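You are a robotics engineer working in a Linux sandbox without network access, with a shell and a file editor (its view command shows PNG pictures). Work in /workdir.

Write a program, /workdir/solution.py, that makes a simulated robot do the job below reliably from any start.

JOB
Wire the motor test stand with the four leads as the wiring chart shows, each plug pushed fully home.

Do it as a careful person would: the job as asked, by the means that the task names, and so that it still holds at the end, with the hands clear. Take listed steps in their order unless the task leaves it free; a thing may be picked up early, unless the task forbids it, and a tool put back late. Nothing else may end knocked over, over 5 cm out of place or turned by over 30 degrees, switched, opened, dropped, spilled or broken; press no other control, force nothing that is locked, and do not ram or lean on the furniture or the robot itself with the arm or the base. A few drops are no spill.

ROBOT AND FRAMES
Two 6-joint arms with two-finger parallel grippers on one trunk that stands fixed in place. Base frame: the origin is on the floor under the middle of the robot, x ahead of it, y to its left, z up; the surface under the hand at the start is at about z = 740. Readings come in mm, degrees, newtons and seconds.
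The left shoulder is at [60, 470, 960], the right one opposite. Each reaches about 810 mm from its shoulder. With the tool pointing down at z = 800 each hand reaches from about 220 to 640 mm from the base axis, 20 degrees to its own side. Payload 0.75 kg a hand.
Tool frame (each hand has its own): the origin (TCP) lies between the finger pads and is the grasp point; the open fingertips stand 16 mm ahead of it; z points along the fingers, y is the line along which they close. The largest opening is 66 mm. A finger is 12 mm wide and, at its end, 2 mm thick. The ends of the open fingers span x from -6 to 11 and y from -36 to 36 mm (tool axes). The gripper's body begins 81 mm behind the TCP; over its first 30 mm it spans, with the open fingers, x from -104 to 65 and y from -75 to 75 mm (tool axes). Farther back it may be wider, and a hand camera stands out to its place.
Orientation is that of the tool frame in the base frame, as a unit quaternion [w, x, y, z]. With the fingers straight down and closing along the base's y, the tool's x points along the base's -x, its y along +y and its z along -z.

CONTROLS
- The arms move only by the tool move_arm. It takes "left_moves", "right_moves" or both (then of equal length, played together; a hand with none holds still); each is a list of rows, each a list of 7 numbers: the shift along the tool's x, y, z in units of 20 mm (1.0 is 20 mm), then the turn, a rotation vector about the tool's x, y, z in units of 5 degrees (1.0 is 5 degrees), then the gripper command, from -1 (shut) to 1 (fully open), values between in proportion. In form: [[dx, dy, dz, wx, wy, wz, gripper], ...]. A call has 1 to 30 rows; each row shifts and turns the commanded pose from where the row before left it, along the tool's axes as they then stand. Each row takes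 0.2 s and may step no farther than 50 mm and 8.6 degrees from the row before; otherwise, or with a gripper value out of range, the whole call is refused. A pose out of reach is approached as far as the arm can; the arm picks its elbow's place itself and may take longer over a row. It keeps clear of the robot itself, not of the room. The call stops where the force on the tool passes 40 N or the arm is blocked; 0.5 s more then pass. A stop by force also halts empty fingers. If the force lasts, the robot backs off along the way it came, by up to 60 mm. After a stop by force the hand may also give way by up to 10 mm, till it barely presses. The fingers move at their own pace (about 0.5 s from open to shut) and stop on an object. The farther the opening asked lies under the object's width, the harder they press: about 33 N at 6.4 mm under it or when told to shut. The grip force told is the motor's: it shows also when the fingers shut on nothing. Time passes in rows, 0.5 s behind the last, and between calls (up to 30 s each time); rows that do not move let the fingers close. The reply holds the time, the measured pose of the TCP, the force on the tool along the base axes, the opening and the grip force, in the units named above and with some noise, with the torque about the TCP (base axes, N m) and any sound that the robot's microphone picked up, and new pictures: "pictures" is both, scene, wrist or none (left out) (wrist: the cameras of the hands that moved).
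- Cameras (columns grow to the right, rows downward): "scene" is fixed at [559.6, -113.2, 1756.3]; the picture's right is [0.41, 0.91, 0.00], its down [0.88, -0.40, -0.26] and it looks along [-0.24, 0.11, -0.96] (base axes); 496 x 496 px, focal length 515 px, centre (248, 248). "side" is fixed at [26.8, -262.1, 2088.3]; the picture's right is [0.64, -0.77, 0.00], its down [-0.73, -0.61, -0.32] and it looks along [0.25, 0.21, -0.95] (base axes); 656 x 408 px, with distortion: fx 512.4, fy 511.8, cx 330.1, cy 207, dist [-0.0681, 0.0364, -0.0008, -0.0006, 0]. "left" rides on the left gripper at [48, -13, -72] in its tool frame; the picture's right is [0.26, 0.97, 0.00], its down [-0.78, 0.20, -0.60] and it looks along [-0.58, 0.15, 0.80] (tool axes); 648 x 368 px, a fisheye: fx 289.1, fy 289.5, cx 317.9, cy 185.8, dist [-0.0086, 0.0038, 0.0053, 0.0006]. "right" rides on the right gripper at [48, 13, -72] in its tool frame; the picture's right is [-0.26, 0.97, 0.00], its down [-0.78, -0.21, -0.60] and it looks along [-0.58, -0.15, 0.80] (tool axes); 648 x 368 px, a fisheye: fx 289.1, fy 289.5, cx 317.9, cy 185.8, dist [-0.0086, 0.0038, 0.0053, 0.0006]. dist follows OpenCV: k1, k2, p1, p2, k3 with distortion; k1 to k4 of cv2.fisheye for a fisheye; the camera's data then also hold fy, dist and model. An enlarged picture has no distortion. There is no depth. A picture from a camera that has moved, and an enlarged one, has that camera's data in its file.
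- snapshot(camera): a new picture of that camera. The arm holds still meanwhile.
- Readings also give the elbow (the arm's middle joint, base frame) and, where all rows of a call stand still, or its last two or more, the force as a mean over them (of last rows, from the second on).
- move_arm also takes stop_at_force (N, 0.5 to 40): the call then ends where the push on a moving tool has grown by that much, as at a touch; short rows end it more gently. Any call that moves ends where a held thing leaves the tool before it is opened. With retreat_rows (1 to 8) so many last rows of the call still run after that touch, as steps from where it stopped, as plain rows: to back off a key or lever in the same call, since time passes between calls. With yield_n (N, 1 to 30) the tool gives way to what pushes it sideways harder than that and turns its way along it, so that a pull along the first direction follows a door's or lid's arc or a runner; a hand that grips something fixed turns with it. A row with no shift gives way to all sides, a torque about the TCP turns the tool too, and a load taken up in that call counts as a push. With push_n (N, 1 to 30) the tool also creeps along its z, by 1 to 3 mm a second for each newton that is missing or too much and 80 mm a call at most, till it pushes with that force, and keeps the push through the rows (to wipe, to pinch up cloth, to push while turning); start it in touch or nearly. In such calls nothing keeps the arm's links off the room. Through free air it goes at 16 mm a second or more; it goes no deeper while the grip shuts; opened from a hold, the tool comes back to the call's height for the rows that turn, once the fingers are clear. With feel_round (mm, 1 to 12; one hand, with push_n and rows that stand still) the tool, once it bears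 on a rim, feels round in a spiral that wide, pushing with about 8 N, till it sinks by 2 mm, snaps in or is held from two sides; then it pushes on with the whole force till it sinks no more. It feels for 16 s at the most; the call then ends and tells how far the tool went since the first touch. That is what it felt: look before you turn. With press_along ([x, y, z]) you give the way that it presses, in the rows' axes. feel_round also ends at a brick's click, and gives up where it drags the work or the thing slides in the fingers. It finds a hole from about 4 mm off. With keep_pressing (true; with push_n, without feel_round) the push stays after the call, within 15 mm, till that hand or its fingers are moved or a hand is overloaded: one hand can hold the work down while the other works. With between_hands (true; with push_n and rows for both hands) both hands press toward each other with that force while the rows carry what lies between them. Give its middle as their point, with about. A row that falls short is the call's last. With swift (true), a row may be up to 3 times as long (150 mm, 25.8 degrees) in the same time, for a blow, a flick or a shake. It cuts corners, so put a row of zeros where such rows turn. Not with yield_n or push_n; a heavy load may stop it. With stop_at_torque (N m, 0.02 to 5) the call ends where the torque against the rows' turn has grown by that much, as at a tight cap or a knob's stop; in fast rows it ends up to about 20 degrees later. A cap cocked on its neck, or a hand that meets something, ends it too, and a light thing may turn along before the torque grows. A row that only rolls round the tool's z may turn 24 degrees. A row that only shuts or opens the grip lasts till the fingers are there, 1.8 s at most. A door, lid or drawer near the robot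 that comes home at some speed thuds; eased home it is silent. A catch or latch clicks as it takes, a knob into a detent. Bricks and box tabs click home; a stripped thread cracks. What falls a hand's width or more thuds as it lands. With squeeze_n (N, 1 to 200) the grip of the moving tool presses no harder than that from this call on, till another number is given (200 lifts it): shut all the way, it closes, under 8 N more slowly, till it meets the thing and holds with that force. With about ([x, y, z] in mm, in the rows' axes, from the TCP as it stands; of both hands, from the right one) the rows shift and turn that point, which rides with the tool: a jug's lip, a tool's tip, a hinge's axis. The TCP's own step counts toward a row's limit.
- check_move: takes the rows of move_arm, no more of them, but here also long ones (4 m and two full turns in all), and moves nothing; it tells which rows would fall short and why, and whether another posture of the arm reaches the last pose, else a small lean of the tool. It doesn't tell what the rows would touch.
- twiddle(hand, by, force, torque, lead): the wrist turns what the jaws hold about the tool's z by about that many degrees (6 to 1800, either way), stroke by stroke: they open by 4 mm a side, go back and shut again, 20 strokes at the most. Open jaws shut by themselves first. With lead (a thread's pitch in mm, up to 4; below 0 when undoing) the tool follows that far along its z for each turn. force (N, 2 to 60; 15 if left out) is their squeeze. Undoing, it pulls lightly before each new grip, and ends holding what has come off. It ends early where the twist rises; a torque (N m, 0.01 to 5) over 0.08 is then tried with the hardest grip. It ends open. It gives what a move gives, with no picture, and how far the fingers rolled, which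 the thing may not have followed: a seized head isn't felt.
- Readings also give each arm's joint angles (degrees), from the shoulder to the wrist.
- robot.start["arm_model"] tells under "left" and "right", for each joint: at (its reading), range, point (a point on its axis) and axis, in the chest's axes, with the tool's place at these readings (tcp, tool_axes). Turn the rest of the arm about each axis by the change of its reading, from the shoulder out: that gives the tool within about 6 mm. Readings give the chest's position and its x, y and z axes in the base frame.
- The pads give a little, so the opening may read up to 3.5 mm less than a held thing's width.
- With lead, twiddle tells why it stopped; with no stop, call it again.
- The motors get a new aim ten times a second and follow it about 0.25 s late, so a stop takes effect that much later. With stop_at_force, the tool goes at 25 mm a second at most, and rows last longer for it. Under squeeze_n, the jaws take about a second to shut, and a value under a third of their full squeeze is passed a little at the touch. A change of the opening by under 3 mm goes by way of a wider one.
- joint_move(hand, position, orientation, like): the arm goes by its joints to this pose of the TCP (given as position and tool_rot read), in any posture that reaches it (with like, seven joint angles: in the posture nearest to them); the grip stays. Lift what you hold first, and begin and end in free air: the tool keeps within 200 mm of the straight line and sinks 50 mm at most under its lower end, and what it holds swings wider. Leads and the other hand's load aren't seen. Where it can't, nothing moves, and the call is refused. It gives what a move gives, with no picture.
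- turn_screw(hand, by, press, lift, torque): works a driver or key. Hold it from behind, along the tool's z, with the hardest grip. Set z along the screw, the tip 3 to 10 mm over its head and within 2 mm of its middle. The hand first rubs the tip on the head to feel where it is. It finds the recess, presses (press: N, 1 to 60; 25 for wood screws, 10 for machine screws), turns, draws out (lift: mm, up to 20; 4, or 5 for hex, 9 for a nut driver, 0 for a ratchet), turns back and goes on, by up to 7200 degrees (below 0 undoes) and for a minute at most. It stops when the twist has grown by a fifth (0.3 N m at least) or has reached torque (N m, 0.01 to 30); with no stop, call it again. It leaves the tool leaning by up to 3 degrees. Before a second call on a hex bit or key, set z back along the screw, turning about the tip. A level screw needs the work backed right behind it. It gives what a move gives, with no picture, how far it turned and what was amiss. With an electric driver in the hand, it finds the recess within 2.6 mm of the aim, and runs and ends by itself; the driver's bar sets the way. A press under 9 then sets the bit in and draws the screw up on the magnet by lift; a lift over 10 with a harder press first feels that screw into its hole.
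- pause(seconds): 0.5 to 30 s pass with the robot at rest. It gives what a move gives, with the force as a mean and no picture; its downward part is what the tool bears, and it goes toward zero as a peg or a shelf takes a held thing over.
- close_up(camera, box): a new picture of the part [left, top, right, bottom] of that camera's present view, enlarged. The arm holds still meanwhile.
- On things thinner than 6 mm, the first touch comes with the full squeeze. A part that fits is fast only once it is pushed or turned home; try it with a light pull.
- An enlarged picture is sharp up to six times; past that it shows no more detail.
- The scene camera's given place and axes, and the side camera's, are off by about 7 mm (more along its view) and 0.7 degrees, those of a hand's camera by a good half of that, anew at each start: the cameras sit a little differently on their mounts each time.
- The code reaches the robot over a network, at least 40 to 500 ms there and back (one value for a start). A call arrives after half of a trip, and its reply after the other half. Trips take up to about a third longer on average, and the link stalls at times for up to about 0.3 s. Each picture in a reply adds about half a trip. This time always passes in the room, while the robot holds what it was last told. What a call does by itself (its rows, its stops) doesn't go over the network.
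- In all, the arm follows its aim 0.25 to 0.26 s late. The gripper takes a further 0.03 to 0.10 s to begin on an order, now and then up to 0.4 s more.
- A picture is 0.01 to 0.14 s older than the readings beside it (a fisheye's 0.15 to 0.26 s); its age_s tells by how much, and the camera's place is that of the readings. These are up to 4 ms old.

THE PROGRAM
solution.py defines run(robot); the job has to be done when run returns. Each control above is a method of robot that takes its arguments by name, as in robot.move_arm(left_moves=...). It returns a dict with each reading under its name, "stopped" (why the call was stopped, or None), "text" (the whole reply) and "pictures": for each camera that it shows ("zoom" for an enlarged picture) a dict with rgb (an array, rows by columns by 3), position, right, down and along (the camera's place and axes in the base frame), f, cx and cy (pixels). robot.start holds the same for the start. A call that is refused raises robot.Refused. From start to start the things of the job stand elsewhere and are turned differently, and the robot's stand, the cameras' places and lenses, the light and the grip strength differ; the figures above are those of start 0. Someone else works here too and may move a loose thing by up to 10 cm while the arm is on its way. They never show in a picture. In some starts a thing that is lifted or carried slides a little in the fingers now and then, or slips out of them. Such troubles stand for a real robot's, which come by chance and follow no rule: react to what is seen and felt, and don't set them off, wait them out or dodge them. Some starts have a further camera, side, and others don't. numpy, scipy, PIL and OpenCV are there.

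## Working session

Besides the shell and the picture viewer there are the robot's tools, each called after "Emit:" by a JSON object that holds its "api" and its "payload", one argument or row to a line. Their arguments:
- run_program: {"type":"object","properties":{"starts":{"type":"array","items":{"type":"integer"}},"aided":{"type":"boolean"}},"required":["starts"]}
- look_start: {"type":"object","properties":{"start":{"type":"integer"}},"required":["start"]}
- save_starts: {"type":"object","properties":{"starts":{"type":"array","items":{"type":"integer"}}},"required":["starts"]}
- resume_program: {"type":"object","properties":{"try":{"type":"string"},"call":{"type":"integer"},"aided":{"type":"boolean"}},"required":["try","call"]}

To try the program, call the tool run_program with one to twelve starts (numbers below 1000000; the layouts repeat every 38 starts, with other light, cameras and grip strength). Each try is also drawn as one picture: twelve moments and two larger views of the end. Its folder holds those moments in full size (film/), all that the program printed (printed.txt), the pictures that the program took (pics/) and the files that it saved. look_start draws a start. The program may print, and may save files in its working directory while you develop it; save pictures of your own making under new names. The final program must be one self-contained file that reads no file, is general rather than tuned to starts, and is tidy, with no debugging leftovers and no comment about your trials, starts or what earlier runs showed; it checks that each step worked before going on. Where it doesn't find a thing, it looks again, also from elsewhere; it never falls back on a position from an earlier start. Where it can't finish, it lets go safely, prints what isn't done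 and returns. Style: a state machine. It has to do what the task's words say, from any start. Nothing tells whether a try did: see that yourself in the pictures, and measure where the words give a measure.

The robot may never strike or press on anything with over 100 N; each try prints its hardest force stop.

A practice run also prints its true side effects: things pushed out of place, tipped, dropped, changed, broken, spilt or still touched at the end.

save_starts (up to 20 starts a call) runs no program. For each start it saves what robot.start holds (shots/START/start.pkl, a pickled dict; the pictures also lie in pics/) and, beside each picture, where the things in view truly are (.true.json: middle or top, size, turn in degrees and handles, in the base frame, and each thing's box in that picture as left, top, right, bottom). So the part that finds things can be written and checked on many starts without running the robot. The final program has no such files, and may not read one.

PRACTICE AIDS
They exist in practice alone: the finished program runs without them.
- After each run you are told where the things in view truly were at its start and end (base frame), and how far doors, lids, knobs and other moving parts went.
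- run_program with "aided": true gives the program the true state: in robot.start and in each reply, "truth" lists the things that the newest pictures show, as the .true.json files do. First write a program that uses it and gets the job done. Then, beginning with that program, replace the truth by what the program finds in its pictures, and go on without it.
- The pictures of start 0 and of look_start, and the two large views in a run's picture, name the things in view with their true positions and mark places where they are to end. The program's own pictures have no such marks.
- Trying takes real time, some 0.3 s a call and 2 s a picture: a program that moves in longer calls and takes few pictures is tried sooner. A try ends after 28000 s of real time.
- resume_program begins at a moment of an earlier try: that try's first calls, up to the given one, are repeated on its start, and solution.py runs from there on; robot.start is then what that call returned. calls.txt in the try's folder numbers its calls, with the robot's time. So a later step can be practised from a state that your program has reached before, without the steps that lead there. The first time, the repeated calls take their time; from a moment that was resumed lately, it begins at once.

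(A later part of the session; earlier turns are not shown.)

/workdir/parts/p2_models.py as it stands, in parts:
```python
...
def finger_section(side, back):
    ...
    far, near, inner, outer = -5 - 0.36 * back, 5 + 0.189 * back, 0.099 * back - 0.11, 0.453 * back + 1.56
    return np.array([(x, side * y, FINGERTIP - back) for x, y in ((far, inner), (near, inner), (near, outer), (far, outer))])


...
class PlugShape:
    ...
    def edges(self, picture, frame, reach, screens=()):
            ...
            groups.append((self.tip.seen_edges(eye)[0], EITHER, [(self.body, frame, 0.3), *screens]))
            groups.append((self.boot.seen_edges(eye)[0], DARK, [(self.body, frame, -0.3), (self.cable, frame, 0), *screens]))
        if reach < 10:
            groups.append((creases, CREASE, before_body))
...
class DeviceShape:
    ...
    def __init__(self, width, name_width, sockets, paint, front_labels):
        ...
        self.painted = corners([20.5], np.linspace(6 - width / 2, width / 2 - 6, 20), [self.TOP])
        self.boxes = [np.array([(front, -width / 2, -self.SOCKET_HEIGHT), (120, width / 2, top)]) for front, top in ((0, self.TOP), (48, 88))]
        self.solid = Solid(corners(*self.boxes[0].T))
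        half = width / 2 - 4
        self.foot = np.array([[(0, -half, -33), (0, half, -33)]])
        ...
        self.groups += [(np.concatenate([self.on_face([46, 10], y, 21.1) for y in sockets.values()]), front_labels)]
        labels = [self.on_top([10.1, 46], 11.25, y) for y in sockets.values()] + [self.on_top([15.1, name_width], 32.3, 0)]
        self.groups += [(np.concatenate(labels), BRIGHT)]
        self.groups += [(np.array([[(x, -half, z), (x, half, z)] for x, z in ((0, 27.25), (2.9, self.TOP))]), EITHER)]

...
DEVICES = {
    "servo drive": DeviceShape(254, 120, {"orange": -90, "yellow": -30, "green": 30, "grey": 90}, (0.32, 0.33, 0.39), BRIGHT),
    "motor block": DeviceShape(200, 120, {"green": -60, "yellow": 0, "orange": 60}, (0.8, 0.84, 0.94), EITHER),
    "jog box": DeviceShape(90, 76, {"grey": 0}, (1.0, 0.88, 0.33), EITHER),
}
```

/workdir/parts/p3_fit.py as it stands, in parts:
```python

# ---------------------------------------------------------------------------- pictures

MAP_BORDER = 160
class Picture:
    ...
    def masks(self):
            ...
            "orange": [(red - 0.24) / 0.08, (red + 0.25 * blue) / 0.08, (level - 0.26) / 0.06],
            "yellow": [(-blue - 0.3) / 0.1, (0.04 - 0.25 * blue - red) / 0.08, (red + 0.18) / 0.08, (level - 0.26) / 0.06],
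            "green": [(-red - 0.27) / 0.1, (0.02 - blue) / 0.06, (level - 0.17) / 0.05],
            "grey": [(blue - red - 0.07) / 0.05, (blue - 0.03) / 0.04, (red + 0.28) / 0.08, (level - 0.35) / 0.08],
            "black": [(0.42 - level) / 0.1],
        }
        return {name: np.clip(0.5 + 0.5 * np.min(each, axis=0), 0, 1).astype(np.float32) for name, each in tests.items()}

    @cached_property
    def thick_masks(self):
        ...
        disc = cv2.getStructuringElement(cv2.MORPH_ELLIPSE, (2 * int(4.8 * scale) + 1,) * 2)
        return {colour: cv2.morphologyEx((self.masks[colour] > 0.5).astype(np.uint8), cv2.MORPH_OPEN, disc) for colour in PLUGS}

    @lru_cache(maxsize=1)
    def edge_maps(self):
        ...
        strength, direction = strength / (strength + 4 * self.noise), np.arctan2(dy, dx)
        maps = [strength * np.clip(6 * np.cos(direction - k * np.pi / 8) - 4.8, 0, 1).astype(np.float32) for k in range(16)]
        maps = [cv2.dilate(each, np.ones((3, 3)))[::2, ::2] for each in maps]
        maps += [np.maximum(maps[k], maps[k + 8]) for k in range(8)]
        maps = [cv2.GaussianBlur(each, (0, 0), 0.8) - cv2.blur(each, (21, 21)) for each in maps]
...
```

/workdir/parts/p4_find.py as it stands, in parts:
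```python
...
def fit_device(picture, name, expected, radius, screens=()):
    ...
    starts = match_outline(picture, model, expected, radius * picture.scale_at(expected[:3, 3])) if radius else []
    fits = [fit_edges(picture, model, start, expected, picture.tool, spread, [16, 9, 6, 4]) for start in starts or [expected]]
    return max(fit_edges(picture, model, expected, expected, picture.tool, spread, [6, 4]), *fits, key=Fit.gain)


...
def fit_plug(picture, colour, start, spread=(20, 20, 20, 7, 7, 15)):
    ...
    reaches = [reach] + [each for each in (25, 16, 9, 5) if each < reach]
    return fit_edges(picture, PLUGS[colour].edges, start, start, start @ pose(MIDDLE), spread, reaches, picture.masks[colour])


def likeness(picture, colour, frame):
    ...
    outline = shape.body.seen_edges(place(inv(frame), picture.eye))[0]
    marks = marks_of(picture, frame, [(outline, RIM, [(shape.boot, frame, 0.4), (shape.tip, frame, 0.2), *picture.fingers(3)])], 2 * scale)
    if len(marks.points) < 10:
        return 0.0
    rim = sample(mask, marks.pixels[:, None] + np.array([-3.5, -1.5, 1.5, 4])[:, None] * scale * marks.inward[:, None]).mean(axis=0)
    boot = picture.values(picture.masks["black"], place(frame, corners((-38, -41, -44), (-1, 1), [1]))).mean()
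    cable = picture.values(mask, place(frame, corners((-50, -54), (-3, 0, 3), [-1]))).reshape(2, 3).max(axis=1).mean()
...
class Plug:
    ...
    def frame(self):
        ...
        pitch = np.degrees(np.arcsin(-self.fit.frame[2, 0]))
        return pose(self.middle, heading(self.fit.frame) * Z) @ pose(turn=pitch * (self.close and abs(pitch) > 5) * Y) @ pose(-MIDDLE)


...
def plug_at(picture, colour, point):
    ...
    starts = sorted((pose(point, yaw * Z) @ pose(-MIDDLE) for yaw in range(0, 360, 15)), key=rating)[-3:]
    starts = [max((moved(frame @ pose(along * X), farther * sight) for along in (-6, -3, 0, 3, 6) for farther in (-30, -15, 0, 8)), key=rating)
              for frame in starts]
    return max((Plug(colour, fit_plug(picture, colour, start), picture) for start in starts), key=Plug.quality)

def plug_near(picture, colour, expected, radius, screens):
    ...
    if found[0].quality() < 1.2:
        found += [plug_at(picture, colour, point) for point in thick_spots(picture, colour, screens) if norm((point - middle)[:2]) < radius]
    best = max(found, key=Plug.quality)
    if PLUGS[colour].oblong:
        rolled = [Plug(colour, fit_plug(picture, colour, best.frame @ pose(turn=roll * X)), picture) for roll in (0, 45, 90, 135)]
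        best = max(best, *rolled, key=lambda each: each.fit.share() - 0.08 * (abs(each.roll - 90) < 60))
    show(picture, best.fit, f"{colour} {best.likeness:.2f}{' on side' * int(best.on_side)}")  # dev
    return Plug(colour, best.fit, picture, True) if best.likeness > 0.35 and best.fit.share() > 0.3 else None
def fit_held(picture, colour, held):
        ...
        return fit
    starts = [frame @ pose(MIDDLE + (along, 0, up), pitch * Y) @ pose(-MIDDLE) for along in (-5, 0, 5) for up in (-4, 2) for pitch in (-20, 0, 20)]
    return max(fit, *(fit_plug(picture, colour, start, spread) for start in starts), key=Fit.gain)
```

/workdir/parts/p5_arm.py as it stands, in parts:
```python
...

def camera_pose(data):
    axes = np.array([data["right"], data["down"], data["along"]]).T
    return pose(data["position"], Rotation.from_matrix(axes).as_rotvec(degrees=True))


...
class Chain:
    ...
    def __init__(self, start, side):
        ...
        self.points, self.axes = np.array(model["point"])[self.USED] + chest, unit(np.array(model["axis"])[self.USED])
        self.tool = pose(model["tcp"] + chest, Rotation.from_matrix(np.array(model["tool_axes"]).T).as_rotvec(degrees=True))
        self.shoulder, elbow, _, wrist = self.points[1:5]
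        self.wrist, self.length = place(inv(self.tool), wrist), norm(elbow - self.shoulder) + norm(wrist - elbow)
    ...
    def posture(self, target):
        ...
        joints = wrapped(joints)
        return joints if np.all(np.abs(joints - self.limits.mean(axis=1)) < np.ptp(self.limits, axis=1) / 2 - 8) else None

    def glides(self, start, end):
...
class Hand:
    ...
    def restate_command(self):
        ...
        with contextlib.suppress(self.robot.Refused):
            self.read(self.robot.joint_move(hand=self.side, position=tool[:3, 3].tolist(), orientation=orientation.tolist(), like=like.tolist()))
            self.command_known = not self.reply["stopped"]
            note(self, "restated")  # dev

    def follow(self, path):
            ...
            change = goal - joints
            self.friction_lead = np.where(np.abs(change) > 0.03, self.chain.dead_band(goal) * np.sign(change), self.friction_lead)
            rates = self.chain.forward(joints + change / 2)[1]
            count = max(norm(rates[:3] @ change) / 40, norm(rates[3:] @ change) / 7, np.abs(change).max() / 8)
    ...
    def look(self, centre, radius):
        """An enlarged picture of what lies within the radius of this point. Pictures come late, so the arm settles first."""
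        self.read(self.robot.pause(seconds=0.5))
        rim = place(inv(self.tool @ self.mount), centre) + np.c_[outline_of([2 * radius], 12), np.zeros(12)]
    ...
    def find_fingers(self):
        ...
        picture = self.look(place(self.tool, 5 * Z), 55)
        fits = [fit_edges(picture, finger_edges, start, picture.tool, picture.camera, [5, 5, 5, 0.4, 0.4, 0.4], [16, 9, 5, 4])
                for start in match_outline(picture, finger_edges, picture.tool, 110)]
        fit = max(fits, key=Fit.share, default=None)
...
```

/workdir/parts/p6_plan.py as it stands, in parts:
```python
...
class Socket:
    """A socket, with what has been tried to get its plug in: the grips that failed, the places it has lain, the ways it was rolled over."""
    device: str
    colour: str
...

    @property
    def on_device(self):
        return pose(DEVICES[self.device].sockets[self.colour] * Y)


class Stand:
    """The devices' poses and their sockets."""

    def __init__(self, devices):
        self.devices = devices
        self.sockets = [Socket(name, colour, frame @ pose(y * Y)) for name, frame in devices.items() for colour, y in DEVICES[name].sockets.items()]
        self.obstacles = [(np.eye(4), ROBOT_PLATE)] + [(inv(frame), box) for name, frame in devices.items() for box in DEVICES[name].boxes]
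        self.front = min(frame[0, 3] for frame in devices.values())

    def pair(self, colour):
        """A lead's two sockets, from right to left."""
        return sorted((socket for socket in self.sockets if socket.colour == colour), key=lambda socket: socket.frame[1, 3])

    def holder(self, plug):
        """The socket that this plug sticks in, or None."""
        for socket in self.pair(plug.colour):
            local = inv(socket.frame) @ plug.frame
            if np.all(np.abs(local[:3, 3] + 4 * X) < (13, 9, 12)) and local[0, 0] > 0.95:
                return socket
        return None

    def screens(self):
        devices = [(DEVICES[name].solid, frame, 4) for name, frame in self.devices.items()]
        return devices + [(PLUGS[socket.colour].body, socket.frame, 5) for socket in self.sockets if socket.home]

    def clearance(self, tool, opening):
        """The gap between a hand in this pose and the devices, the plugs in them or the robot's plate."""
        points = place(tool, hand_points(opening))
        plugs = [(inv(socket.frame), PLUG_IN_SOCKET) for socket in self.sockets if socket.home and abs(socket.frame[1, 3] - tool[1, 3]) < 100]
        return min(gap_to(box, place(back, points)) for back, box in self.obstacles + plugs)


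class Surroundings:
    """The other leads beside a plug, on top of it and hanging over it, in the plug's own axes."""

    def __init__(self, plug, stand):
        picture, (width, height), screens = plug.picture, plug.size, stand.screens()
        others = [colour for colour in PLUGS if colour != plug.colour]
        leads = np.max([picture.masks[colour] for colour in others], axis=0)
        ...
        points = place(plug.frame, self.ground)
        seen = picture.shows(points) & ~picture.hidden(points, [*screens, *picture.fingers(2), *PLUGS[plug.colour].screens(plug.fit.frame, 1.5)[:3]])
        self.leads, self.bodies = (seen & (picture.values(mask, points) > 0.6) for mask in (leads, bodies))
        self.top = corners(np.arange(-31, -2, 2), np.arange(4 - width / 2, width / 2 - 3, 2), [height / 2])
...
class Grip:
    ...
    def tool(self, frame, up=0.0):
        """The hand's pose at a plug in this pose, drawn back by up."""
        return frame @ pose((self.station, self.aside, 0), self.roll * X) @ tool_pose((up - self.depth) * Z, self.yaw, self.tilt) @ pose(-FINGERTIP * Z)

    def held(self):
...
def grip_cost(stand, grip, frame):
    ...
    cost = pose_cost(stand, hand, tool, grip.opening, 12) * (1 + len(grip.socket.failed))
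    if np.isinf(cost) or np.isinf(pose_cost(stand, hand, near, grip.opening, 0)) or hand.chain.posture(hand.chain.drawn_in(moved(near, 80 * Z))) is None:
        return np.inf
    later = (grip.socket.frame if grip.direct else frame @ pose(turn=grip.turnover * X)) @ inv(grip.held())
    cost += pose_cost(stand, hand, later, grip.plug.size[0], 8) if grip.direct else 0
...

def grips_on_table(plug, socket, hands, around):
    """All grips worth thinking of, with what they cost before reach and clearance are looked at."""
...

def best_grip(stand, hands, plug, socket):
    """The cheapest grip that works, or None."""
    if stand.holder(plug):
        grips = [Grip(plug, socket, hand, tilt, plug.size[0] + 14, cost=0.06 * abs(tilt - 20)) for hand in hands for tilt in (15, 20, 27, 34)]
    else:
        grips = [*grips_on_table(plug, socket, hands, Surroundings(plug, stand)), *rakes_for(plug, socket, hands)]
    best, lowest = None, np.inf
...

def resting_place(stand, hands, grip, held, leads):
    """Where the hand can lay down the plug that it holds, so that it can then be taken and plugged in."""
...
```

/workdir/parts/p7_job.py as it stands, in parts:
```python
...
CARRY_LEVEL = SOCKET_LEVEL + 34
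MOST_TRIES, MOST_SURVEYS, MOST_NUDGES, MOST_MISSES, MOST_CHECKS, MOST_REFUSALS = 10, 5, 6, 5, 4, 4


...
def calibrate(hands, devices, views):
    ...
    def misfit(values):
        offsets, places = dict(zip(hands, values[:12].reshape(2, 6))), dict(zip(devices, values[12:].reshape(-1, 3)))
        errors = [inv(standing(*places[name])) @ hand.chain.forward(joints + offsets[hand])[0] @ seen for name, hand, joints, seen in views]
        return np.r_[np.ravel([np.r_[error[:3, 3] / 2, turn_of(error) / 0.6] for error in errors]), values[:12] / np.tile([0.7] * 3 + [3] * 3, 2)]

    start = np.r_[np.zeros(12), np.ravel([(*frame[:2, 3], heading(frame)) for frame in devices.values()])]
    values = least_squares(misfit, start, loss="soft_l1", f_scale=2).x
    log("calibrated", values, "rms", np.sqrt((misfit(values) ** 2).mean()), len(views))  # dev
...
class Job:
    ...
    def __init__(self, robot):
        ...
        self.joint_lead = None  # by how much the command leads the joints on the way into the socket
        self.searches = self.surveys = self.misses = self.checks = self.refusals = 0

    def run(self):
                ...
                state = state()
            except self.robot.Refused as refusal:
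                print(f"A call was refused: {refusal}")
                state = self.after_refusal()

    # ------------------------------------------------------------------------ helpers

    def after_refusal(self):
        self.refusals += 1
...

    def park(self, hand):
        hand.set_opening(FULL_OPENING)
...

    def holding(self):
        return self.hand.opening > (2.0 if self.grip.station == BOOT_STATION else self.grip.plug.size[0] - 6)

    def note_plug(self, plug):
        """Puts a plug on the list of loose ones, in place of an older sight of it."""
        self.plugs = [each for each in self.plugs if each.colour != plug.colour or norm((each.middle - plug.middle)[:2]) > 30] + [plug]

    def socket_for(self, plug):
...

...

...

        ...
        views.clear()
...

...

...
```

```bash
cd /workdir && cat > tidy1.py <<'EOF'
from ed import *
edit('p2',
'''    return np.array([(x, side * y, FINGERTIP - back) for x, y in ((far, inner), (near, inner), (near, outer), (far, outer))])
''','''    section = (far, inner), (near, inner), (near, outer), (far, outer)
    return np.array([(x, side * y, FINGERTIP - back) for x, y in section])
''',
'''            groups.append((self.boot.seen_edges(eye)[0], DARK, [(self.body, frame, -0.3), (self.cable, frame, 0), *screens]))
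''','''            before_boot = [(self.body, frame, -0.3), (self.cable, frame, 0), *screens]
            groups.append((self.boot.seen_edges(eye)[0], DARK, before_boot))
''',
'''        self.boxes = [np.array([(front, -width / 2, -self.SOCKET_HEIGHT), (120, width / 2, top)]) for front, top in ((0, self.TOP), (48, 88))]
''','''        self.boxes = [np.array([(front, -width / 2, -self.SOCKET_HEIGHT), (120, width / 2, top)])
                      for front, top in ((0, self.TOP), (48, 88))]
''',
'''        labels = [self.on_top([10.1, 46], 11.25, y) for y in sockets.values()] + [self.on_top([15.1, name_width], 32.3, 0)]
        self.groups += [(np.concatenate(labels), BRIGHT)]
''','''        labels = [self.on_top([10.1, 46], 11.25, y) for y in sockets.values()]
        self.groups += [(np.concatenate([*labels, self.on_top([15.1, name_width], 32.3, 0)]), BRIGHT)]
''',
'''    "servo drive": DeviceShape(254, 120, {"orange": -90, "yellow": -30, "green": 30, "grey": 90}, (0.32, 0.33, 0.39), BRIGHT),
''','''    "servo drive": DeviceShape(254, 120, {"orange": -90, "yellow": -30, "green": 30, "grey": 90},
                               (0.32, 0.33, 0.39), BRIGHT),
''',
'''(1.0, 0.88, 0.33), EITHER),
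}''','''(1.0, 0.88, 0.33), EITHER),
}
"""The wiring chart: each device's sockets, named by the colour of the lead that belongs there."""''')

edit('p3',
'''
# ---------------------------------------------------------------------------- pictures''','''# ---------------------------------------------------------------------------- pictures''',
'''            "yellow": [(-blue - 0.3) / 0.1, (0.04 - 0.25 * blue - red) / 0.08, (red + 0.18) / 0.08, (level - 0.26) / 0.06],
''','''            "yellow": [(-blue - 0.3) / 0.1, (0.04 - 0.25 * blue - red) / 0.08, (red + 0.18) / 0.08,
                       (level - 0.26) / 0.06],
''',
'''        return {name: np.clip(0.5 + 0.5 * np.min(each, axis=0), 0, 1).astype(np.float32) for name, each in tests.items()}
''','''        return {name: np.clip(0.5 + 0.5 * np.min(each, axis=0), 0, 1).astype(np.float32)
                for name, each in tests.items()}
''',
'''        return {colour: cv2.morphologyEx((self.masks[colour] > 0.5).astype(np.uint8), cv2.MORPH_OPEN, disc) for colour in PLUGS}
''','''        return {colour: cv2.morphologyEx((self.masks[colour] > 0.5).astype(np.uint8), cv2.MORPH_OPEN, disc)
                for colour in PLUGS}
''',
'''        maps = [strength * np.clip(6 * np.cos(direction - k * np.pi / 8) - 4.8, 0, 1).astype(np.float32) for k in range(16)]
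''','''        maps = [strength * np.clip(6 * np.cos(direction - k * np.pi / 8) - 4.8, 0, 1).astype(np.float32)
                for k in range(16)]
''')

edit('p4',
'''    fits = [fit_edges(picture, model, start, expected, picture.tool, spread, [16, 9, 6, 4]) for start in starts or [expected]]
''','''    fits = [fit_edges(picture, model, start, expected, picture.tool, spread, [16, 9, 6, 4])
            for start in starts or [expected]]
''',
'''    return fit_edges(picture, PLUGS[colour].edges, start, start, start @ pose(MIDDLE), spread, reaches, picture.masks[colour])
''','''    pivot = start @ pose(MIDDLE)
    return fit_edges(picture, PLUGS[colour].edges, start, start, pivot, spread, reaches, picture.masks[colour])
''',
'''    marks = marks_of(picture, frame, [(outline, RIM, [(shape.boot, frame, 0.4), (shape.tip, frame, 0.2), *picture.fingers(3)])], 2 * scale)
''','''    screens = [(shape.boot, frame, 0.4), (shape.tip, frame, 0.2), *picture.fingers(3)]
    marks = marks_of(picture, frame, [(outline, RIM, screens)], 2 * scale)
''',
'''    rim = sample(mask, marks.pixels[:, None] + np.array([-3.5, -1.5, 1.5, 4])[:, None] * scale * marks.inward[:, None]).mean(axis=0)
''','''    across = np.array([-3.5, -1.5, 1.5, 4])[:, None] * scale * marks.inward[:, None]
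    rim = sample(mask, marks.pixels[:, None] + across).mean(axis=0)
''',
'''        return pose(self.middle, heading(self.fit.frame) * Z) @ pose(turn=pitch * (self.close and abs(pitch) > 5) * Y) @ pose(-MIDDLE)
''','''        pitch = pitch if self.close and abs(pitch) > 5 else 0
        return pose(self.middle, heading(self.fit.frame) * Z) @ pose(turn=pitch * Y) @ pose(-MIDDLE)
''',
'''    starts = [max((moved(frame @ pose(along * X), farther * sight) for along in (-6, -3, 0, 3, 6) for farther in (-30, -15, 0, 8)), key=rating)
              for frame in starts]
''','''    shifts = corners((-6, -3, 0, 3, 6), (-30, -15, 0, 8))
    starts = [max((moved(frame @ pose(along * X), farther * sight) for along, farther in shifts), key=rating)
              for frame in starts]
''',
'''        found += [plug_at(picture, colour, point) for point in thick_spots(picture, colour, screens) if norm((point - middle)[:2]) < radius]
''','''        found += [plug_at(picture, colour, point) for point in thick_spots(picture, colour, screens)
                  if norm((point - middle)[:2]) < radius]
''',
'''        rolled = [Plug(colour, fit_plug(picture, colour, best.frame @ pose(turn=roll * X)), picture) for roll in (0, 45, 90, 135)]
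''','''        rolled = [Plug(colour, fit_plug(picture, colour, best.frame @ pose(turn=roll * X)), picture)
                  for roll in (0, 45, 90, 135)]
''',
'''    starts = [frame @ pose(MIDDLE + (along, 0, up), pitch * Y) @ pose(-MIDDLE) for along in (-5, 0, 5) for up in (-4, 2) for pitch in (-20, 0, 20)]
''','''    starts = [frame @ pose(MIDDLE + (along, 0, up), pitch * Y) @ pose(-MIDDLE)
              for along, up, pitch in corners((-5, 0, 5), (-4, 2), (-20, 0, 20))]
''')

edit('p5',
'''def camera_pose(data):
    axes = np.array([data["right"], data["down"], data["along"]]).T
    return pose(data["position"], Rotation.from_matrix(axes).as_rotvec(degrees=True))
''','''def pose_from_axes(origin, axes):
    return pose(origin, Rotation.from_matrix(np.array(axes).T).as_rotvec(degrees=True))


def camera_pose(data):
    return pose_from_axes(data["position"], [data["right"], data["down"], data["along"]])
''',
'''        self.tool = pose(model["tcp"] + chest, Rotation.from_matrix(np.array(model["tool_axes"]).T).as_rotvec(degrees=True))
''','''        self.tool = pose_from_axes(model["tcp"] + chest, model["tool_axes"])
''',
'''        return joints if np.all(np.abs(joints - self.limits.mean(axis=1)) < np.ptp(self.limits, axis=1) / 2 - 8) else None
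''','''        return joints if np.all((self.limits[:, 0] + 8 < joints) & (joints < self.limits[:, 1] - 8)) else None
''',
'''            self.read(self.robot.joint_move(hand=self.side, position=tool[:3, 3].tolist(), orientation=orientation.tolist(), like=like.tolist()))
''','''            self.read(self.robot.joint_move(hand=self.side, position=tool[:3, 3].tolist(),
                                            orientation=orientation.tolist(), like=like.tolist()))
''',
'''            self.friction_lead = np.where(np.abs(change) > 0.03, self.chain.dead_band(goal) * np.sign(change), self.friction_lead)
''','''            new_lead = self.chain.dead_band(goal) * np.sign(change)
            self.friction_lead = np.where(np.abs(change) > 0.03, new_lead, self.friction_lead)
''',
'''        """An enlarged picture of what lies within the radius of this point. Pictures come late, so the arm settles first."""
''','''        """An enlarged picture of what lies within the radius of this point, taken once the arm has settled."""
''',
'''        fits = [fit_edges(picture, finger_edges, start, picture.tool, picture.camera, [5, 5, 5, 0.4, 0.4, 0.4], [16, 9, 5, 4])
''','''        spread = [5] * 3 + [0.4] * 3
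        fits = [fit_edges(picture, finger_edges, start, picture.tool, picture.camera, spread, [16, 9, 5, 4])
''')

edit('p6',
'''    """A socket, with what has been tried to get its plug in: the grips that failed, the places it has lain, the ways it was rolled over."""
''','''    """A socket, and what has been tried with its plug: failed grips, places where it has lain, turns given to it."""
''',
'''        self.sockets = [Socket(name, colour, frame @ pose(y * Y)) for name, frame in devices.items() for colour, y in DEVICES[name].sockets.items()]
        self.obstacles = [(np.eye(4), ROBOT_PLATE)] + [(inv(frame), box) for name, frame in devices.items() for box in DEVICES[name].boxes]
''','''        self.sockets = [Socket(name, colour, frame @ pose(y * Y))
                        for name, frame in devices.items() for colour, y in DEVICES[name].sockets.items()]
        self.obstacles = [(inv(frame), box) for name, frame in devices.items() for box in DEVICES[name].boxes]
        self.obstacles.append((np.eye(4), ROBOT_PLATE))
''',
'''        return sorted((socket for socket in self.sockets if socket.colour == colour), key=lambda socket: socket.frame[1, 3])
''','''        return sorted((each for each in self.sockets if each.colour == colour), key=lambda each: each.frame[1, 3])
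''',
'''        plugs = [(inv(socket.frame), PLUG_IN_SOCKET) for socket in self.sockets if socket.home and abs(socket.frame[1, 3] - tool[1, 3]) < 100]
''','''        plugs = [(inv(socket.frame), PLUG_IN_SOCKET) for socket in self.sockets
                 if socket.home and abs(socket.frame[1, 3] - tool[1, 3]) < 100]
''',
'''        picture, (width, height), screens = plug.picture, plug.size, stand.screens()
''','''        picture, (width, height) = plug.picture, plug.size
        screens = [*stand.screens(), *picture.fingers(2), *PLUGS[plug.colour].screens(plug.fit.frame, 1.5)[:3]]
''',
'''        seen = picture.shows(points) & ~picture.hidden(points, [*screens, *picture.fingers(2), *PLUGS[plug.colour].screens(plug.fit.frame, 1.5)[:3]])
''','''        seen = picture.shows(points) & ~picture.hidden(points, screens)
''',
'''        return frame @ pose((self.station, self.aside, 0), self.roll * X) @ tool_pose((up - self.depth) * Z, self.yaw, self.tilt) @ pose(-FINGERTIP * Z)
''','''        at_station = frame @ pose((self.station, self.aside, 0), self.roll * X)
        return at_station @ tool_pose((up - self.depth) * Z, self.yaw, self.tilt) @ pose(-FINGERTIP * Z)
''',
'''    if np.isinf(cost) or np.isinf(pose_cost(stand, hand, near, grip.opening, 0)) or hand.chain.posture(hand.chain.drawn_in(moved(near, 80 * Z))) is None:
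        return np.inf
''','''    if (np.isinf(cost) or np.isinf(pose_cost(stand, hand, near, grip.opening, 0))
            or hand.chain.posture(hand.chain.drawn_in(moved(near, 80 * Z))) is None):
        return np.inf
''',
between('p6','def grips_on_table','def best_grip'),
'''def grip_kinds(plug, socket):
    """The kinds of grip that suit a plug: whether it is direct, and its stations, tilts, yaws and rolls."""
    rolls = (-34, -26, -18, -10, 0, 10, 18, 26, 34)
    yield False, (-17, -26, -8), (0, 20, -20, 35), (0, 180), rolls
    yield False, [BOOT_STATION], (14, 28), (0, 180), [roll for roll in rolls if abs(roll) > 20 or not plug.on_side]
    if not plug.on_side and len(socket.failed) < 3:
        near_square = [roll for roll in range(-35, 36, 7) if abs(roll - plug.lean) < 25]
        yield True, (-17, -22, -13, -26), (20, 15, 10, 27, 34), [0], near_square


def grips_on_table(plug, socket, hands, around):
    """All grips worth thinking of, with what they cost before reach and clearance are looked at."""
    for direct, stations, tilts, yaws, rolls in grip_kinds(plug, socket):
        failed = [each for each in socket.failed if each.direct == direct]
        for station, slack, raised in itertools.product(stations, (14, 8), (False, True)):
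            opening = slack + (9 if station == BOOT_STATION else plug.size[0])
            height = 6.5 if raised else 2 if direct else 0.5
            hindrance = around.hindrance(station, opening, raised)
            base = (0 if direct else 7) + hindrance + 0.6 * raised + 0.5 * (slack < 10) + 0.1 * abs(station + 17)
            base += 0.4 * sum(each.station == station for each in failed) ** 2
            for slant, yaw, roll in itertools.product(tilts, yaws, rolls):
                tilt, skew = -slant if yaw else slant, abs(roll - plug.lean)
                depth, bite = fingertip_depth(plug, station, opening, roll, tilt, height)
                turnover, cost = turnover_for(plug, socket, station, roll)
                cost += base + 0.06 * abs(tilt - 20 * direct) + 0.05 * abs(roll) + 0.1 * skew * direct + yaw / 180
                cost += 0.4 * max(0, 6 - bite)
                cost += sum(max(0, 1.2 - (abs(each.roll - roll) + abs(each.tilt - tilt) + abs(each.yaw - yaw)) / 25)
                            for each in failed)
                for hand in hands if bite > 1.2 else []:
                    yield Grip(plug, socket, hand, tilt, opening, station, min(depth, 8), roll, yaw, direct,
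                               around.covered, hindrance, cost, turnover)


def rakes_for(plug, socket, hands):
    """The ways to rake a plug away from the robot's plate; after a miss, from farther along its cable."""
    if plug.middle[0] > OPEN_TABLE or abs(plug.frame[0, 1]) < 0.6 or plug.frame[2, 2] < 0.99:
        return
    misses = sum(norm(each[:2] - plug.frame[:2, 3]) < 8 for each in socket.places)
    tilts, stations, gaps = (-20, -28, -36), (-48, -70, -100, -130, -170), (13, 17, 22)
    for hand, tilt, station, gap in itertools.product(hands, tilts, stations, gaps):
        cost = 5 + 2 * misses + 0.03 * abs(tilt) + 0.025 * abs(station + 48 + 45 * misses)
        cost += max(0, 13 - station / 20 - gap) / 3
        if place(plug.frame, station * X)[0] < OPEN_TABLE - 30:
            yield Grip(plug, socket, hand, tilt, 8, station, plug.size[1] / 2 - 8, yaw=-heading(plug.frame),
                       direct=False, cost=cost, aside=-gap * np.sign(plug.frame[0, 1]))


''',
'''        grips = [Grip(plug, socket, hand, tilt, plug.size[0] + 14, cost=0.06 * abs(tilt - 20)) for hand in hands for tilt in (15, 20, 27, 34)]
''','''        grips = [Grip(plug, socket, hand, tilt, plug.size[0] + 14, cost=0.06 * abs(tilt - 20))
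                 for hand in hands for tilt in (15, 20, 27, 34)]
''',
open('parts/p6_plan.py').read()[open('parts/p6_plan.py').read().index('def resting_place'):],
'''def free_places(stand, grip, now, leads):
    """Poses on the table for a plug that is now held in this pose: first the near ones that are clear of leads."""
    socket = grip.socket
    other = next(each for each in stand.pair(socket.colour) if each is not socket)
    footprint = corners(np.arange(-50, 11, 6), np.arange(-24, 25, 6), [0])
    xs, ys, places = np.arange(290, stand.front - 90, 25), now[1, 3] + np.arange(-200, 201, 25), []
    for x, y, turn in itertools.product(xs, ys, range(-90, 91, 30)):
        frame = pose([x, y, TABLE + grip.plug.size[1] / 2], (heading(now) + turn) * Z)
        span, span_now = (norm(place(each, -46 * X) - place(other.frame, -46 * X)) for each in (frame, now))
        if abs(y) < 470 and not (other.home and span > max(span_now + 5, EASY_SPAN)):
            crowding = (leads.query(place(frame, footprint)[:, :2], distance_upper_bound=5)[0] < 5).mean()
            used = sum(max(0, 1 - norm(frame[:2, 3] - each[:2]) / 50) for each in socket.places)
            way, turning = norm(frame[:2, 3] - now[:2, 3]), abs(turn) + abs(heading(frame))
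            places.append((20 * crowding + 3 * used + 0.012 * way + 0.01 * turning, frame))
    return [frame for _, frame in sorted(places, key=lambda each: each[0])]


def resting_place(stand, hands, grip, held, leads):
    """Where the hand can lay down the plug that it holds, so that it can then be taken and plugged in."""
    hand, socket, reachable = grip.hand, grip.socket, []
    next_grips = [Grip(grip.plug, socket, each, tilt, 36) for each in hands for tilt in (20, 30)]
    for frame in free_places(stand, grip, hand.tool @ held, leads):
        rolled = frame @ pose(turn=grip.turnover * X)
        tool = rolled @ inv(held)
        if (tool[2, 2] > -0.55 or pose_cost(stand, hand, tool, grip.loose_opening, 20) > 1
                or not hand.chain.glides(hand.tool, tool)):
            continue
        if any(grip_cost(stand, each, frame) < 2.5 for each in next_grips):
            return rolled
        reachable.append(rolled)
    return min(reachable, key=lambda each: norm(each[:2, 3] - socket.frame[:2, 3]) + abs(heading(each)), default=None)
''')

edit('p7',
'''MOST_TRIES, MOST_SURVEYS, MOST_NUDGES, MOST_MISSES, MOST_CHECKS, MOST_REFUSALS = 10, 5, 6, 5, 4, 4
''','''MOST_TRIES, MOST_SURVEYS, MOST_NUDGES, MOST_MISSES, MOST_CHECKS, MOST_FAULTS = 10, 5, 6, 5, 4, 4
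''',
'''        offsets, places = dict(zip(hands, values[:12].reshape(2, 6))), dict(zip(devices, values[12:].reshape(-1, 3)))
        errors = [inv(standing(*places[name])) @ hand.chain.forward(joints + offsets[hand])[0] @ seen for name, hand, joints, seen in views]
        return np.r_[np.ravel([np.r_[error[:3, 3] / 2, turn_of(error) / 0.6] for error in errors]), values[:12] / np.tile([0.7] * 3 + [3] * 3, 2)]
''','''        offsets, places = dict(zip(hands, values[:12].reshape(2, 6))), dict(zip(devices, values[12:].reshape(-1, 3)))
        errors = [inv(standing(*places[name])) @ hand.chain.forward(joints + offsets[hand])[0] @ seen
                  for name, hand, joints, seen in views]
        weighted = [np.r_[error[:3, 3] / 2, turn_of(error) / 0.6] for error in errors]
        return np.r_[np.ravel(weighted), values[:12] / np.tile([0.7] * 3 + [3] * 3, 2)]
''',
'self.checks = self.refusals = 0','self.checks = self.faults = 0',
'''            except self.robot.Refused as refusal:
                print(f"A call was refused: {refusal}")
                state = self.after_refusal()
''','''            except (self.robot.Refused, cv2.error, ValueError) as fault:
                print(f"The step {state.__name__} was broken off: {fault}")
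                state = self.after_fault()
''',
between('p7','    def after_refusal','    def park'),
'''    def after_fault(self):
        """The state that follows a refused call or a picture that couldn't be made out."""
        self.faults += 1
        if self.faults > MOST_FAULTS + 3:
            return self.report
        if self.held is not None:
            return self.let_go if self.faults > MOST_FAULTS else self.withdraw if self.in_socket() else self.lay_down
        return self.finish if self.faults > MOST_FAULTS else self.choose if self.stand else self.prepare

''',
'''        self.plugs = [each for each in self.plugs if each.colour != plug.colour or norm((each.middle - plug.middle)[:2]) > 30] + [plug]
''','''        self.plugs = [each for each in self.plugs if not plug.is_at(each)] + [plug]
''',
'''        free = [socket for socket in self.stand.pair(plug.colour) if not socket.home and socket not in map(self.stand.holder, twins)]
''','''        taken = [self.stand.holder(each) for each in twins]
        free = [socket for socket in self.stand.pair(plug.colour) if not socket.home and socket not in taken]
''',
'''        buried = sum(-40 < plug.middle[1] - right.frame[1, 3] < span + 40 and plug.middle[0] > self.stand.front - 100 - span / 4
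                     for plug in self.plugs if plug.colour != grip.plug.colour)
        order = -2 if right.home or left.home else 2 * buried + span / 150 + norm(grip.plug.middle - grip.socket.frame[:3, 3]) / 500
        return order + np.clip(grip.hindrance - 1.5, 0, 3.5) + 0.8 * len(grip.socket.failed) + 0.2 * grip.direct - 1.0 * grip.plug.close
''','''        others = [plug.middle for plug in self.plugs if plug.colour != grip.plug.colour]
        buried = sum(-40 < y - right.frame[1, 3] < span + 40 and x > self.stand.front - 100 - span / 4
                     for x, y, _ in others)
        way = norm(grip.plug.middle - grip.socket.frame[:3, 3])
        order = -2 if right.home or left.home else 2 * buried + span / 150 + way / 500
        trouble = np.clip(grip.hindrance - 1.5, 0, 3.5) + 0.8 * len(grip.socket.failed)
        return order + trouble + 0.2 * grip.direct - 1.0 * grip.plug.close
''',
between('p7','    def see_socket','    # ------------------------------------------------------------------------ states'),
'''    @property
    def shape(self):
        return PLUGS[self.grip.plug.colour]

    @property
    def mouth(self):
        """The socket's pose, as the working hand sees it."""
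        return self.device @ self.grip.socket.on_device

    def see_socket(self, radius=0):
        """Measures the held plug and its device. False if they aren't both seen well."""
        socket, hand = self.grip.socket, self.hand
        picture = hand.look(place(hand.tool @ self.held, (5 + radius) * X), 50 + radius)
        plug = fit_held(picture, socket.colour, self.held)
        device = fit_device(picture, socket.device, self.device, radius, self.shape.screens(plug.frame, 1.5))
        if device.share() < 0.6:
            device = fit_device(picture, socket.device, self.device, 20, self.shape.screens(plug.frame, 1.5))
        show(picture, [plug, device], "both")  # dev
        if plug.share() < 0.4 or device.share() < 0.5:
            return False
        self.held, self.device = inv(picture.tool) @ plug.frame, device.frame
        log("REL", self.tip(), turn_of(inv(self.device) @ plug.frame), "held", self.held[:3, 3], turn_of(inv(self.grip.held()) @ self.held))  # dev
        return True

    def tip(self):
        """The held plug's tip in the socket's axes."""
        return place(inv(self.mouth) @ self.hand.tool @ self.held, self.shape.tip_length * X)

    def in_socket(self):
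        return self.tip()[0] > -1 and norm(self.tip()[1:]) < 10

    def tool_for(self, tip):
        """The hand's pose that has the plug in line with the socket, with its tip here."""
        return self.mouth @ pose(tip - self.shape.tip_length * X) @ inv(self.held)

    def fits_socket(self):
        """Whether the hand can push the plug home, as it now holds it."""
        tool = self.tool_for((self.shape.tip_length + 1) * X)
        reached = self.hand.chain.posture(tool) is not None
        return reached and self.stand.clearance(tool, self.hand.opening) > 1 and tool[2, 2] < -0.66

    def press(self, force, advance):
        """Presses the plug along the socket's axis. Once the tip is in, the socket guides it sideways."""
        tip, length = self.tip(), self.shape.tip_length
        target = self.tool_for(np.r_[min(tip[0] + advance, length + 0.5), tip[1:] * (tip[0] > 2)])
        point = place(self.hand.tool @ self.held, length * X)
        log("PRESS", force)  # dev
        return self.hand.press(target, self.joint_lead, force * self.device[:3, 0], point)

    def inspect(self, socket):
        """Looks at a socket and notes whether its plug is home; one that is only partly in is to be taken again."""
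        colour, centre, partly_in = socket.colour, place(socket.frame, -5 * X), None
        body = PLUGS[colour].screens(socket.frame, 3)[:1]
        for distance, yaw in ((190, 0), (230, 20), (230, -20)):
            viewpoint = view_pose(centre, distance, yaw, 10)
            hand = max(self.hands, key=lambda each: each.chain.spare_reach(viewpoint) + 60 * (each is self.hand))
            picture = self.view(hand, centre, distance, yaw, 10, 60)
            device = fit_device(picture, socket.device, self.stand.devices[socket.device], 15, body)
            starts = [device.frame @ socket.on_device @ pose(depth * X) for depth in (1, -3, -7)]
            fits = [fit_plug(picture, colour, start, (8, 0.5, 0.2, 1, 1, 1)) for start in starts]
            plug = max((Plug(colour, fit, picture, True) for fit in fits), key=Plug.quality)
            short = PLUGS[colour].home_depth - (inv(device.frame) @ plug.fit.frame)[0, 3]
            show(picture, [plug.fit, device], f"inspect {colour} {short:.2f} {plug.likeness:.2f}")  # dev
            seen = device.share() > 0.6 and plug.likeness > 0.4 and plug.fit.share() > 0.4
            socket.home, partly_in = seen and short < 0.5, plug if seen else partly_in
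            if socket.home:
                return
        self.fresh = False
        if partly_in:
            partly_in.close = False
            self.note_plug(partly_in)

    def leads_in(self, picture, x, y):
        """For each lead, the points on the table round (x, y) where this picture shows it."""
        grid = corners(np.arange(x - 130, min(x + 130, self.stand.front), 3), y + np.arange(-150, 150, 3), [TABLE + 4])
        grid = grid[picture.shows(grid) & ~picture.hidden(grid, self.stand.screens())]
        return [(colour, grid[picture.values(picture.masks[colour], grid) > 0.6, :2]) for colour in PLUGS]

    def plugs_in(self, picture):
        """What looks like a plug in this picture, for the leads that aren't done."""
        colours = [colour for colour in PLUGS if not all(socket.home for socket in self.stand.pair(colour))]
        return [plug_at(picture, colour, point) for colour in colours
                for point in thick_spots(picture, colour, self.stand.screens())
                if 160 < point[0] < self.stand.front + 60 and abs(point[1]) < 600]

''',
'''        for hand, name, (yaw, tilt, distance) in itertools.product(self.hands[::-1], list(found), ((0, 20, 280), (35, 32, 330), (-35, 32, 330))):
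            centre = place(best(name), (15, 0, 20))
            if centre[1] * hand.sign > -200 and hand.chain.posture(view_pose(centre, distance, yaw, tilt)) is not None:
                search(hand, self.view(hand, centre, distance, yaw, tilt, DEVICES[name].width / 2 + 45), name, best(name), 65)
''','''        sights = (0, 20, 280), (35, 32, 330), (-35, 32, 330)
        for hand, name, (yaw, tilt, distance) in itertools.product(self.hands[::-1], list(found), sights):
            centre = place(best(name), (15, 0, 20))
            if centre[1] * hand.sign > -200 and hand.chain.posture(view_pose(centre, distance, yaw, tilt)) is not None:
                picture = self.view(hand, centre, distance, yaw, tilt, DEVICES[name].width / 2 + 45)
                search(hand, picture, name, best(name), 65)
''',
between('p7','        far, screens, seen, leads','        self.surveys += 1'),
'''        far, seen, leads = self.stand.front - 55, [], []
        for hand in sorted(self.hands, key=lambda each: each is not self.hand):
            for x, y, tilt in ((far, 120, 8), (275, 120, -13), (far, 370, 8), (275, 370, -13)):
                picture = self.view(hand, [x, y * hand.sign + aside, TABLE], 400, yaw, tilt, 160)
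                leads += self.leads_in(picture, x, y * hand.sign + aside)
                here = self.plugs_in(picture)
                show(picture, [plug.fit for plug in here], "survey")  # dev
                seen += [plug for plug in here if plug.likeness > (0.45 if self.surveys else 0.6)]
        self.plugs, self.leads, self.fresh = [], leads, True
        for plug in sorted(seen, key=Plug.quality, reverse=True):
            alike = [each for each in self.plugs if each.colour == plug.colour]
            room = sum(not socket.home for socket in self.stand.pair(plug.colour))
            if len(alike) < room and not any(map(plug.is_at, alike)):
                self.plugs.append(plug)
''',
'''        self.plans = {key: self.plans[key] if key in self.plans else best_grip(self.stand, self.hands, *key) for key in wanted}
''','''        self.plans = {key: self.plans[key] if key in self.plans else best_grip(self.stand, self.hands, *key)
                      for key in wanted}
''',
'''        tilt = next((tilt for tilt in (-10, 0, 10, 20) if hand.chain.spare_reach(view_pose(middle, 270, yaw, tilt)) > 10), 30)
        seen = plug_near(self.view(hand, middle, 270, yaw, tilt, 80), self.grip.plug.colour, self.expected, 75, self.stand.screens())
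''','''        tilts = [tilt for tilt in (-10, 0, 10, 20) if hand.chain.spare_reach(view_pose(middle, 270, yaw, tilt)) > 10]
        picture = self.view(hand, middle, 270, yaw, min(tilts, default=30), 80)
        seen = plug_near(picture, self.grip.plug.colour, self.expected, 75, self.stand.screens())
''',
'''        """Sets the shut fingers behind the cable, as near to the plate as the robot lets them, and draws the plug out."""
''','''        """Sets the shut fingers down between the cable and the robot's plate, and draws the plug into the open."""
''',
'''            frame = closer.frame if closer and closer.fit.share() > 0.5 and not closer.on_side and norm(closer.middle - seen.middle) < 6 else frame
''','''            if closer and closer.fit.share() > 0.5 and not closer.on_side and norm(closer.middle - seen.middle) < 6:
                frame = closer.frame
''',
'''        if not self.holding() or hand.opening > (13 if grip.station == BOOT_STATION else plug.size[0] + (1.5 if grip.direct else 6)):
''','''        widest = 13 if grip.station == BOOT_STATION else plug.size[0] + (1.5 if grip.direct else 6)
        if not self.holding() or hand.opening > widest:
''',
'''        """Lifts the plug, first drawing it out from under a lead that lies on it, and sees how it sits in the fingers."""
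''','''        """Lifts the plug, first drawing it out from under any lead on it, and sees how it sits in the fingers."""
''',
'''        """Lines the plug up before its socket. The last stretch goes along the axis, so that all joints lead that way."""
        hand = self.hand
        if not (self.see_socket(15) and self.fits_socket() and all(hand.move(self.tool_for(-gap * X)) for gap in (24, 10))):
            return self.lay_down
''','''        """Lines the plug up before its socket, ending along the axis so that all joints lead that way."""
        hand = self.hand
        if not (self.see_socket(15) and self.fits_socket()
                and hand.move(self.tool_for(-24 * X)) and hand.move(self.tool_for(-10 * X))):
            return self.lay_down
''',
'''        shape, stops = PLUGS[self.grip.plug.colour], 0
        home = shape.tip_length + shape.home_depth
''','''        home, stops = self.shape.tip_length + self.shape.home_depth, 0
''',
'''            if (force > 10 and depth > home - 0.8 and depth < before + 0.3) or (force > 5 and depth < 0.8) or stops > 1:
''','''            seated, at_rim = force > 10 and home - 0.8 < depth < before + 0.3, force > 5 and depth < 0.8
            if seated or at_rim or stops > 1:
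''',
'''        leads = KDTree(np.concatenate([points for colour, points in self.leads if colour != socket.colour] + [np.zeros((1, 2))]))
        frame = resting_place(self.stand, self.hands, grip, self.held, leads)
''','''        leads = [points for colour, points in self.leads if colour != socket.colour] + [np.zeros((1, 2))]
        frame = resting_place(self.stand, self.hands, grip, self.held, KDTree(np.concatenate(leads)))
''',
'''        high = moved(hand.tool, max(0, CARRY_LEVEL - (hand.tool @ self.held)[2, 3]) * Z + min(0, self.stand.front - 65 - hand.tool[0, 3]) * X)
''','''        high = moved(self.drawn_back(), max(0, CARRY_LEVEL - (hand.tool @ self.held)[2, 3]) * Z)
''',
'''        clear = moved(hand.tool, min(0, self.stand.front - 65 - hand.tool[0, 3]) * X)
''','',
'''hand.move(clear, ready)''','''hand.move(self.drawn_back(), ready)''',
'''    def holding(self):
''','''    def drawn_back(self):
        """The working hand's pose, taken back from the devices as far as is needed to pass along them."""
        return moved(self.hand.tool, min(0, self.stand.front - 65 - self.hand.tool[0, 3]) * X)

    def holding(self):
''',
'''            self.expected = last if self.in_socket() else pose([*last[:2, 3], TABLE + grip.plug.size[1] / 2], heading(last) * Z)
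''','''            fallen = pose([*last[:2, 3], TABLE + grip.plug.size[1] / 2], heading(last) * Z)
            self.expected = last if self.in_socket() else fallen
''')
edit('p4','''    @property
    def middle(self):
''','''    def is_at(self, other):
        """Whether the other is a sight of the same plug."""
        return self.colour == other.colour and norm((self.middle - other.middle)[:2]) <= 30

    @property
    def middle(self):
''')
EOF
python tidy1.py && ./final.sh /tmp/after.py && awk 'length($0)>120 {print FNR": "$0}' /tmp/after.py; wc -l /tmp/after.py; cd /tmp && python -c "import after"
```

```text
1660 /tmp/after.py
```

```bash
cd /workdir && cat > lint.py <<'EOF'
import ast,sys,symtable,builtins,re,dis
src=open(sys.argv[1]).read()
tree=ast.parse(src)
top=symtable.symtable(src,'x','exec')
glob={s.get_name() for s in top.get_symbols() if s.is_assigned() or s.is_imported() or s.is_namespace()}
used=set()
def walk(t,path):
    for s in t.get_symbols():
        n=s.get_name()
        if s.is_referenced() and (s.is_global() or t is top):
            used.add(n)
            if n not in glob and not hasattr(builtins,n): print('undefined',path,n)
        if t.get_type()=='function' and s.is_local() and not s.is_referenced() and not n.startswith(('_','.')):
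            def inner(t): return any((n in c.get_identifiers() and c.lookup(n).is_free()) or inner(c) for c in t.get_children())
            if not inner(t): print('unused local',path,n)
    for c in t.get_children(): walk(c,path+'.'+c.get_name())
walk(top,'')
print('unused globals',glob-used)
attrs_set={n.attr for n in ast.walk(tree) if isinstance(n,ast.Attribute) and isinstance(n.ctx,ast.Store)}
for c in tree.body:
    if isinstance(c,ast.ClassDef):
        for m in c.body:
            if isinstance(m,ast.FunctionDef): attrs_set.add(m.name)
            if isinstance(m,ast.AnnAssign): attrs_set.add(m.target.id)
attrs_get={n.attr for n in ast.walk(tree) if isinstance(n,ast.Attribute) and isinstance(n.ctx,ast.Load)}
print('unused attrs',attrs_set-attrs_get)
selfs={n.attr for n in ast.walk(tree) if isinstance(n,ast.Attribute) and isinstance(n.ctx,ast.Load) and isinstance(n.value,ast.Name) and n.value.id=='self'}
print('self attrs never set',selfs-attrs_set)
EOF
python lint.py /tmp/after.py; grep -n "\.cost" /tmp/after.py | head -20; grep -n "open(\|print(\|import" /tmp/after.py
```

```text
unused local .octagon quarter
unused local .finger_section side
unused local .hand_points opening
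unused local .finger_edges frame
unused local .finger_edges reach
unused local .PlugShape.screens frame
unused local .PlugShape.screens margin
unused local .DeviceShape.edges frame
unused local .Picture.slopes smooth
unused local .Picture.fingers self
unused local .Picture.fingers margin
unused local .Picture.thick_masks disc
unused local .Picture.edge_maps direction
unused local .edges_near tangent
unused local .plug_at shifts
unused local .plug_near radius
unused local .plug_near middle
unused local .Hand.find_fingers spread
unused local .calibrate.misfit offsets
unused local .calibrate.misfit places
unused local .Job.park self
unused local .Job.socket_for taken
unused local .Job.plugs_in self
unused local .Job.plugs_in picture
unused globals {'run'}
unused attrs {'force', '__init__'}
self attrs never set {'BODY', 'BOOT', 'SOCKET_HEIGHT', 'TOP', 'STIFFNESS', 'USED'}
1121:    for grip in sorted(grips, key=lambda each: each.cost):
1122:        if grip.cost >= lowest:
1124:        grip.cost += grip_cost(stand, grip, plug.frame)
1125:        if grip.cost < lowest:
1126:            best, lowest = grip, grip.cost
7:import contextlib
8:import itertools
9:from dataclasses import dataclass, field
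10:from functools import cached_property, lru_cache, partial
12:import cv2
13:import numpy as np
14:from scipy.optimize import least_squares
15:from scipy.spatial import ConvexHull, KDTree
16:from scipy.spatial.transform import Rotation
1216:                print(f"The step {state.__name__} was broken off: {fault}")
1649:            print("Not done: the devices were not all found, so no lead is plugged in.")
1651:            print("All eight plugs are home.")
1655:                    print(f"Not done: the {socket.colour} plug is not home in the {socket.device}.")
```

```bash
cd /workdir && ls runs | tail -5; ls runs/$(ls runs | tail -1); cat t16.py | head -40
```

```text
042_start141
042_start145
042_start149
042_start154
042_start158
calls.txt
film
film.png
log.pkl
log.txt
o
pics
printed.txt
solution.py
exec(open('dv.py').read())
import types,collections
def log(*a): pass
st=pickle.load(open('shots/11/start.pkl','rb'))
rob=types.SimpleNamespace(start=st)
hands=[Hand(rob,s) for s in('left','right')]
stand=Stand({'jog box':standing(478,321,0),'servo drive':standing(478,95,0),'motor block':standing(477,-215,0)})
stand.pair('grey')[0].home=True
sock=stand.pair('grey')[1]
plug=Plug('grey',Fit(pose([335.4,281.9,749],96.6*Z)@pose(turn=90*X),None,None),None,True)
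for roll in(-42,34,42):
  for yaw in (0,180):
    g=Grip(plug,sock,hands[0],0,17,-42,3.7,roll,yaw,False)
    h=hands[0]; q=h.chain.posture(g.tool(plug.frame)); print(roll,yaw,q)
    if q is None: continue
    h.joints=q; h.tool=h.chain.forward(q)[0]
    for turn in range(-90,91,30):
        fr=pose([340,257,750],(96.6+turn)*Z)@pose(turn=np.clip(g.turnover,-50-roll,50-roll)*X); t=fr@inv(g.held())
        print('    ',turn,h.chain.posture(t),round(pose_cost(stand,h,t,16,20)[0],1),round(h.chain.spare_reach(t)),round(stand.clearance(t,16)))
```

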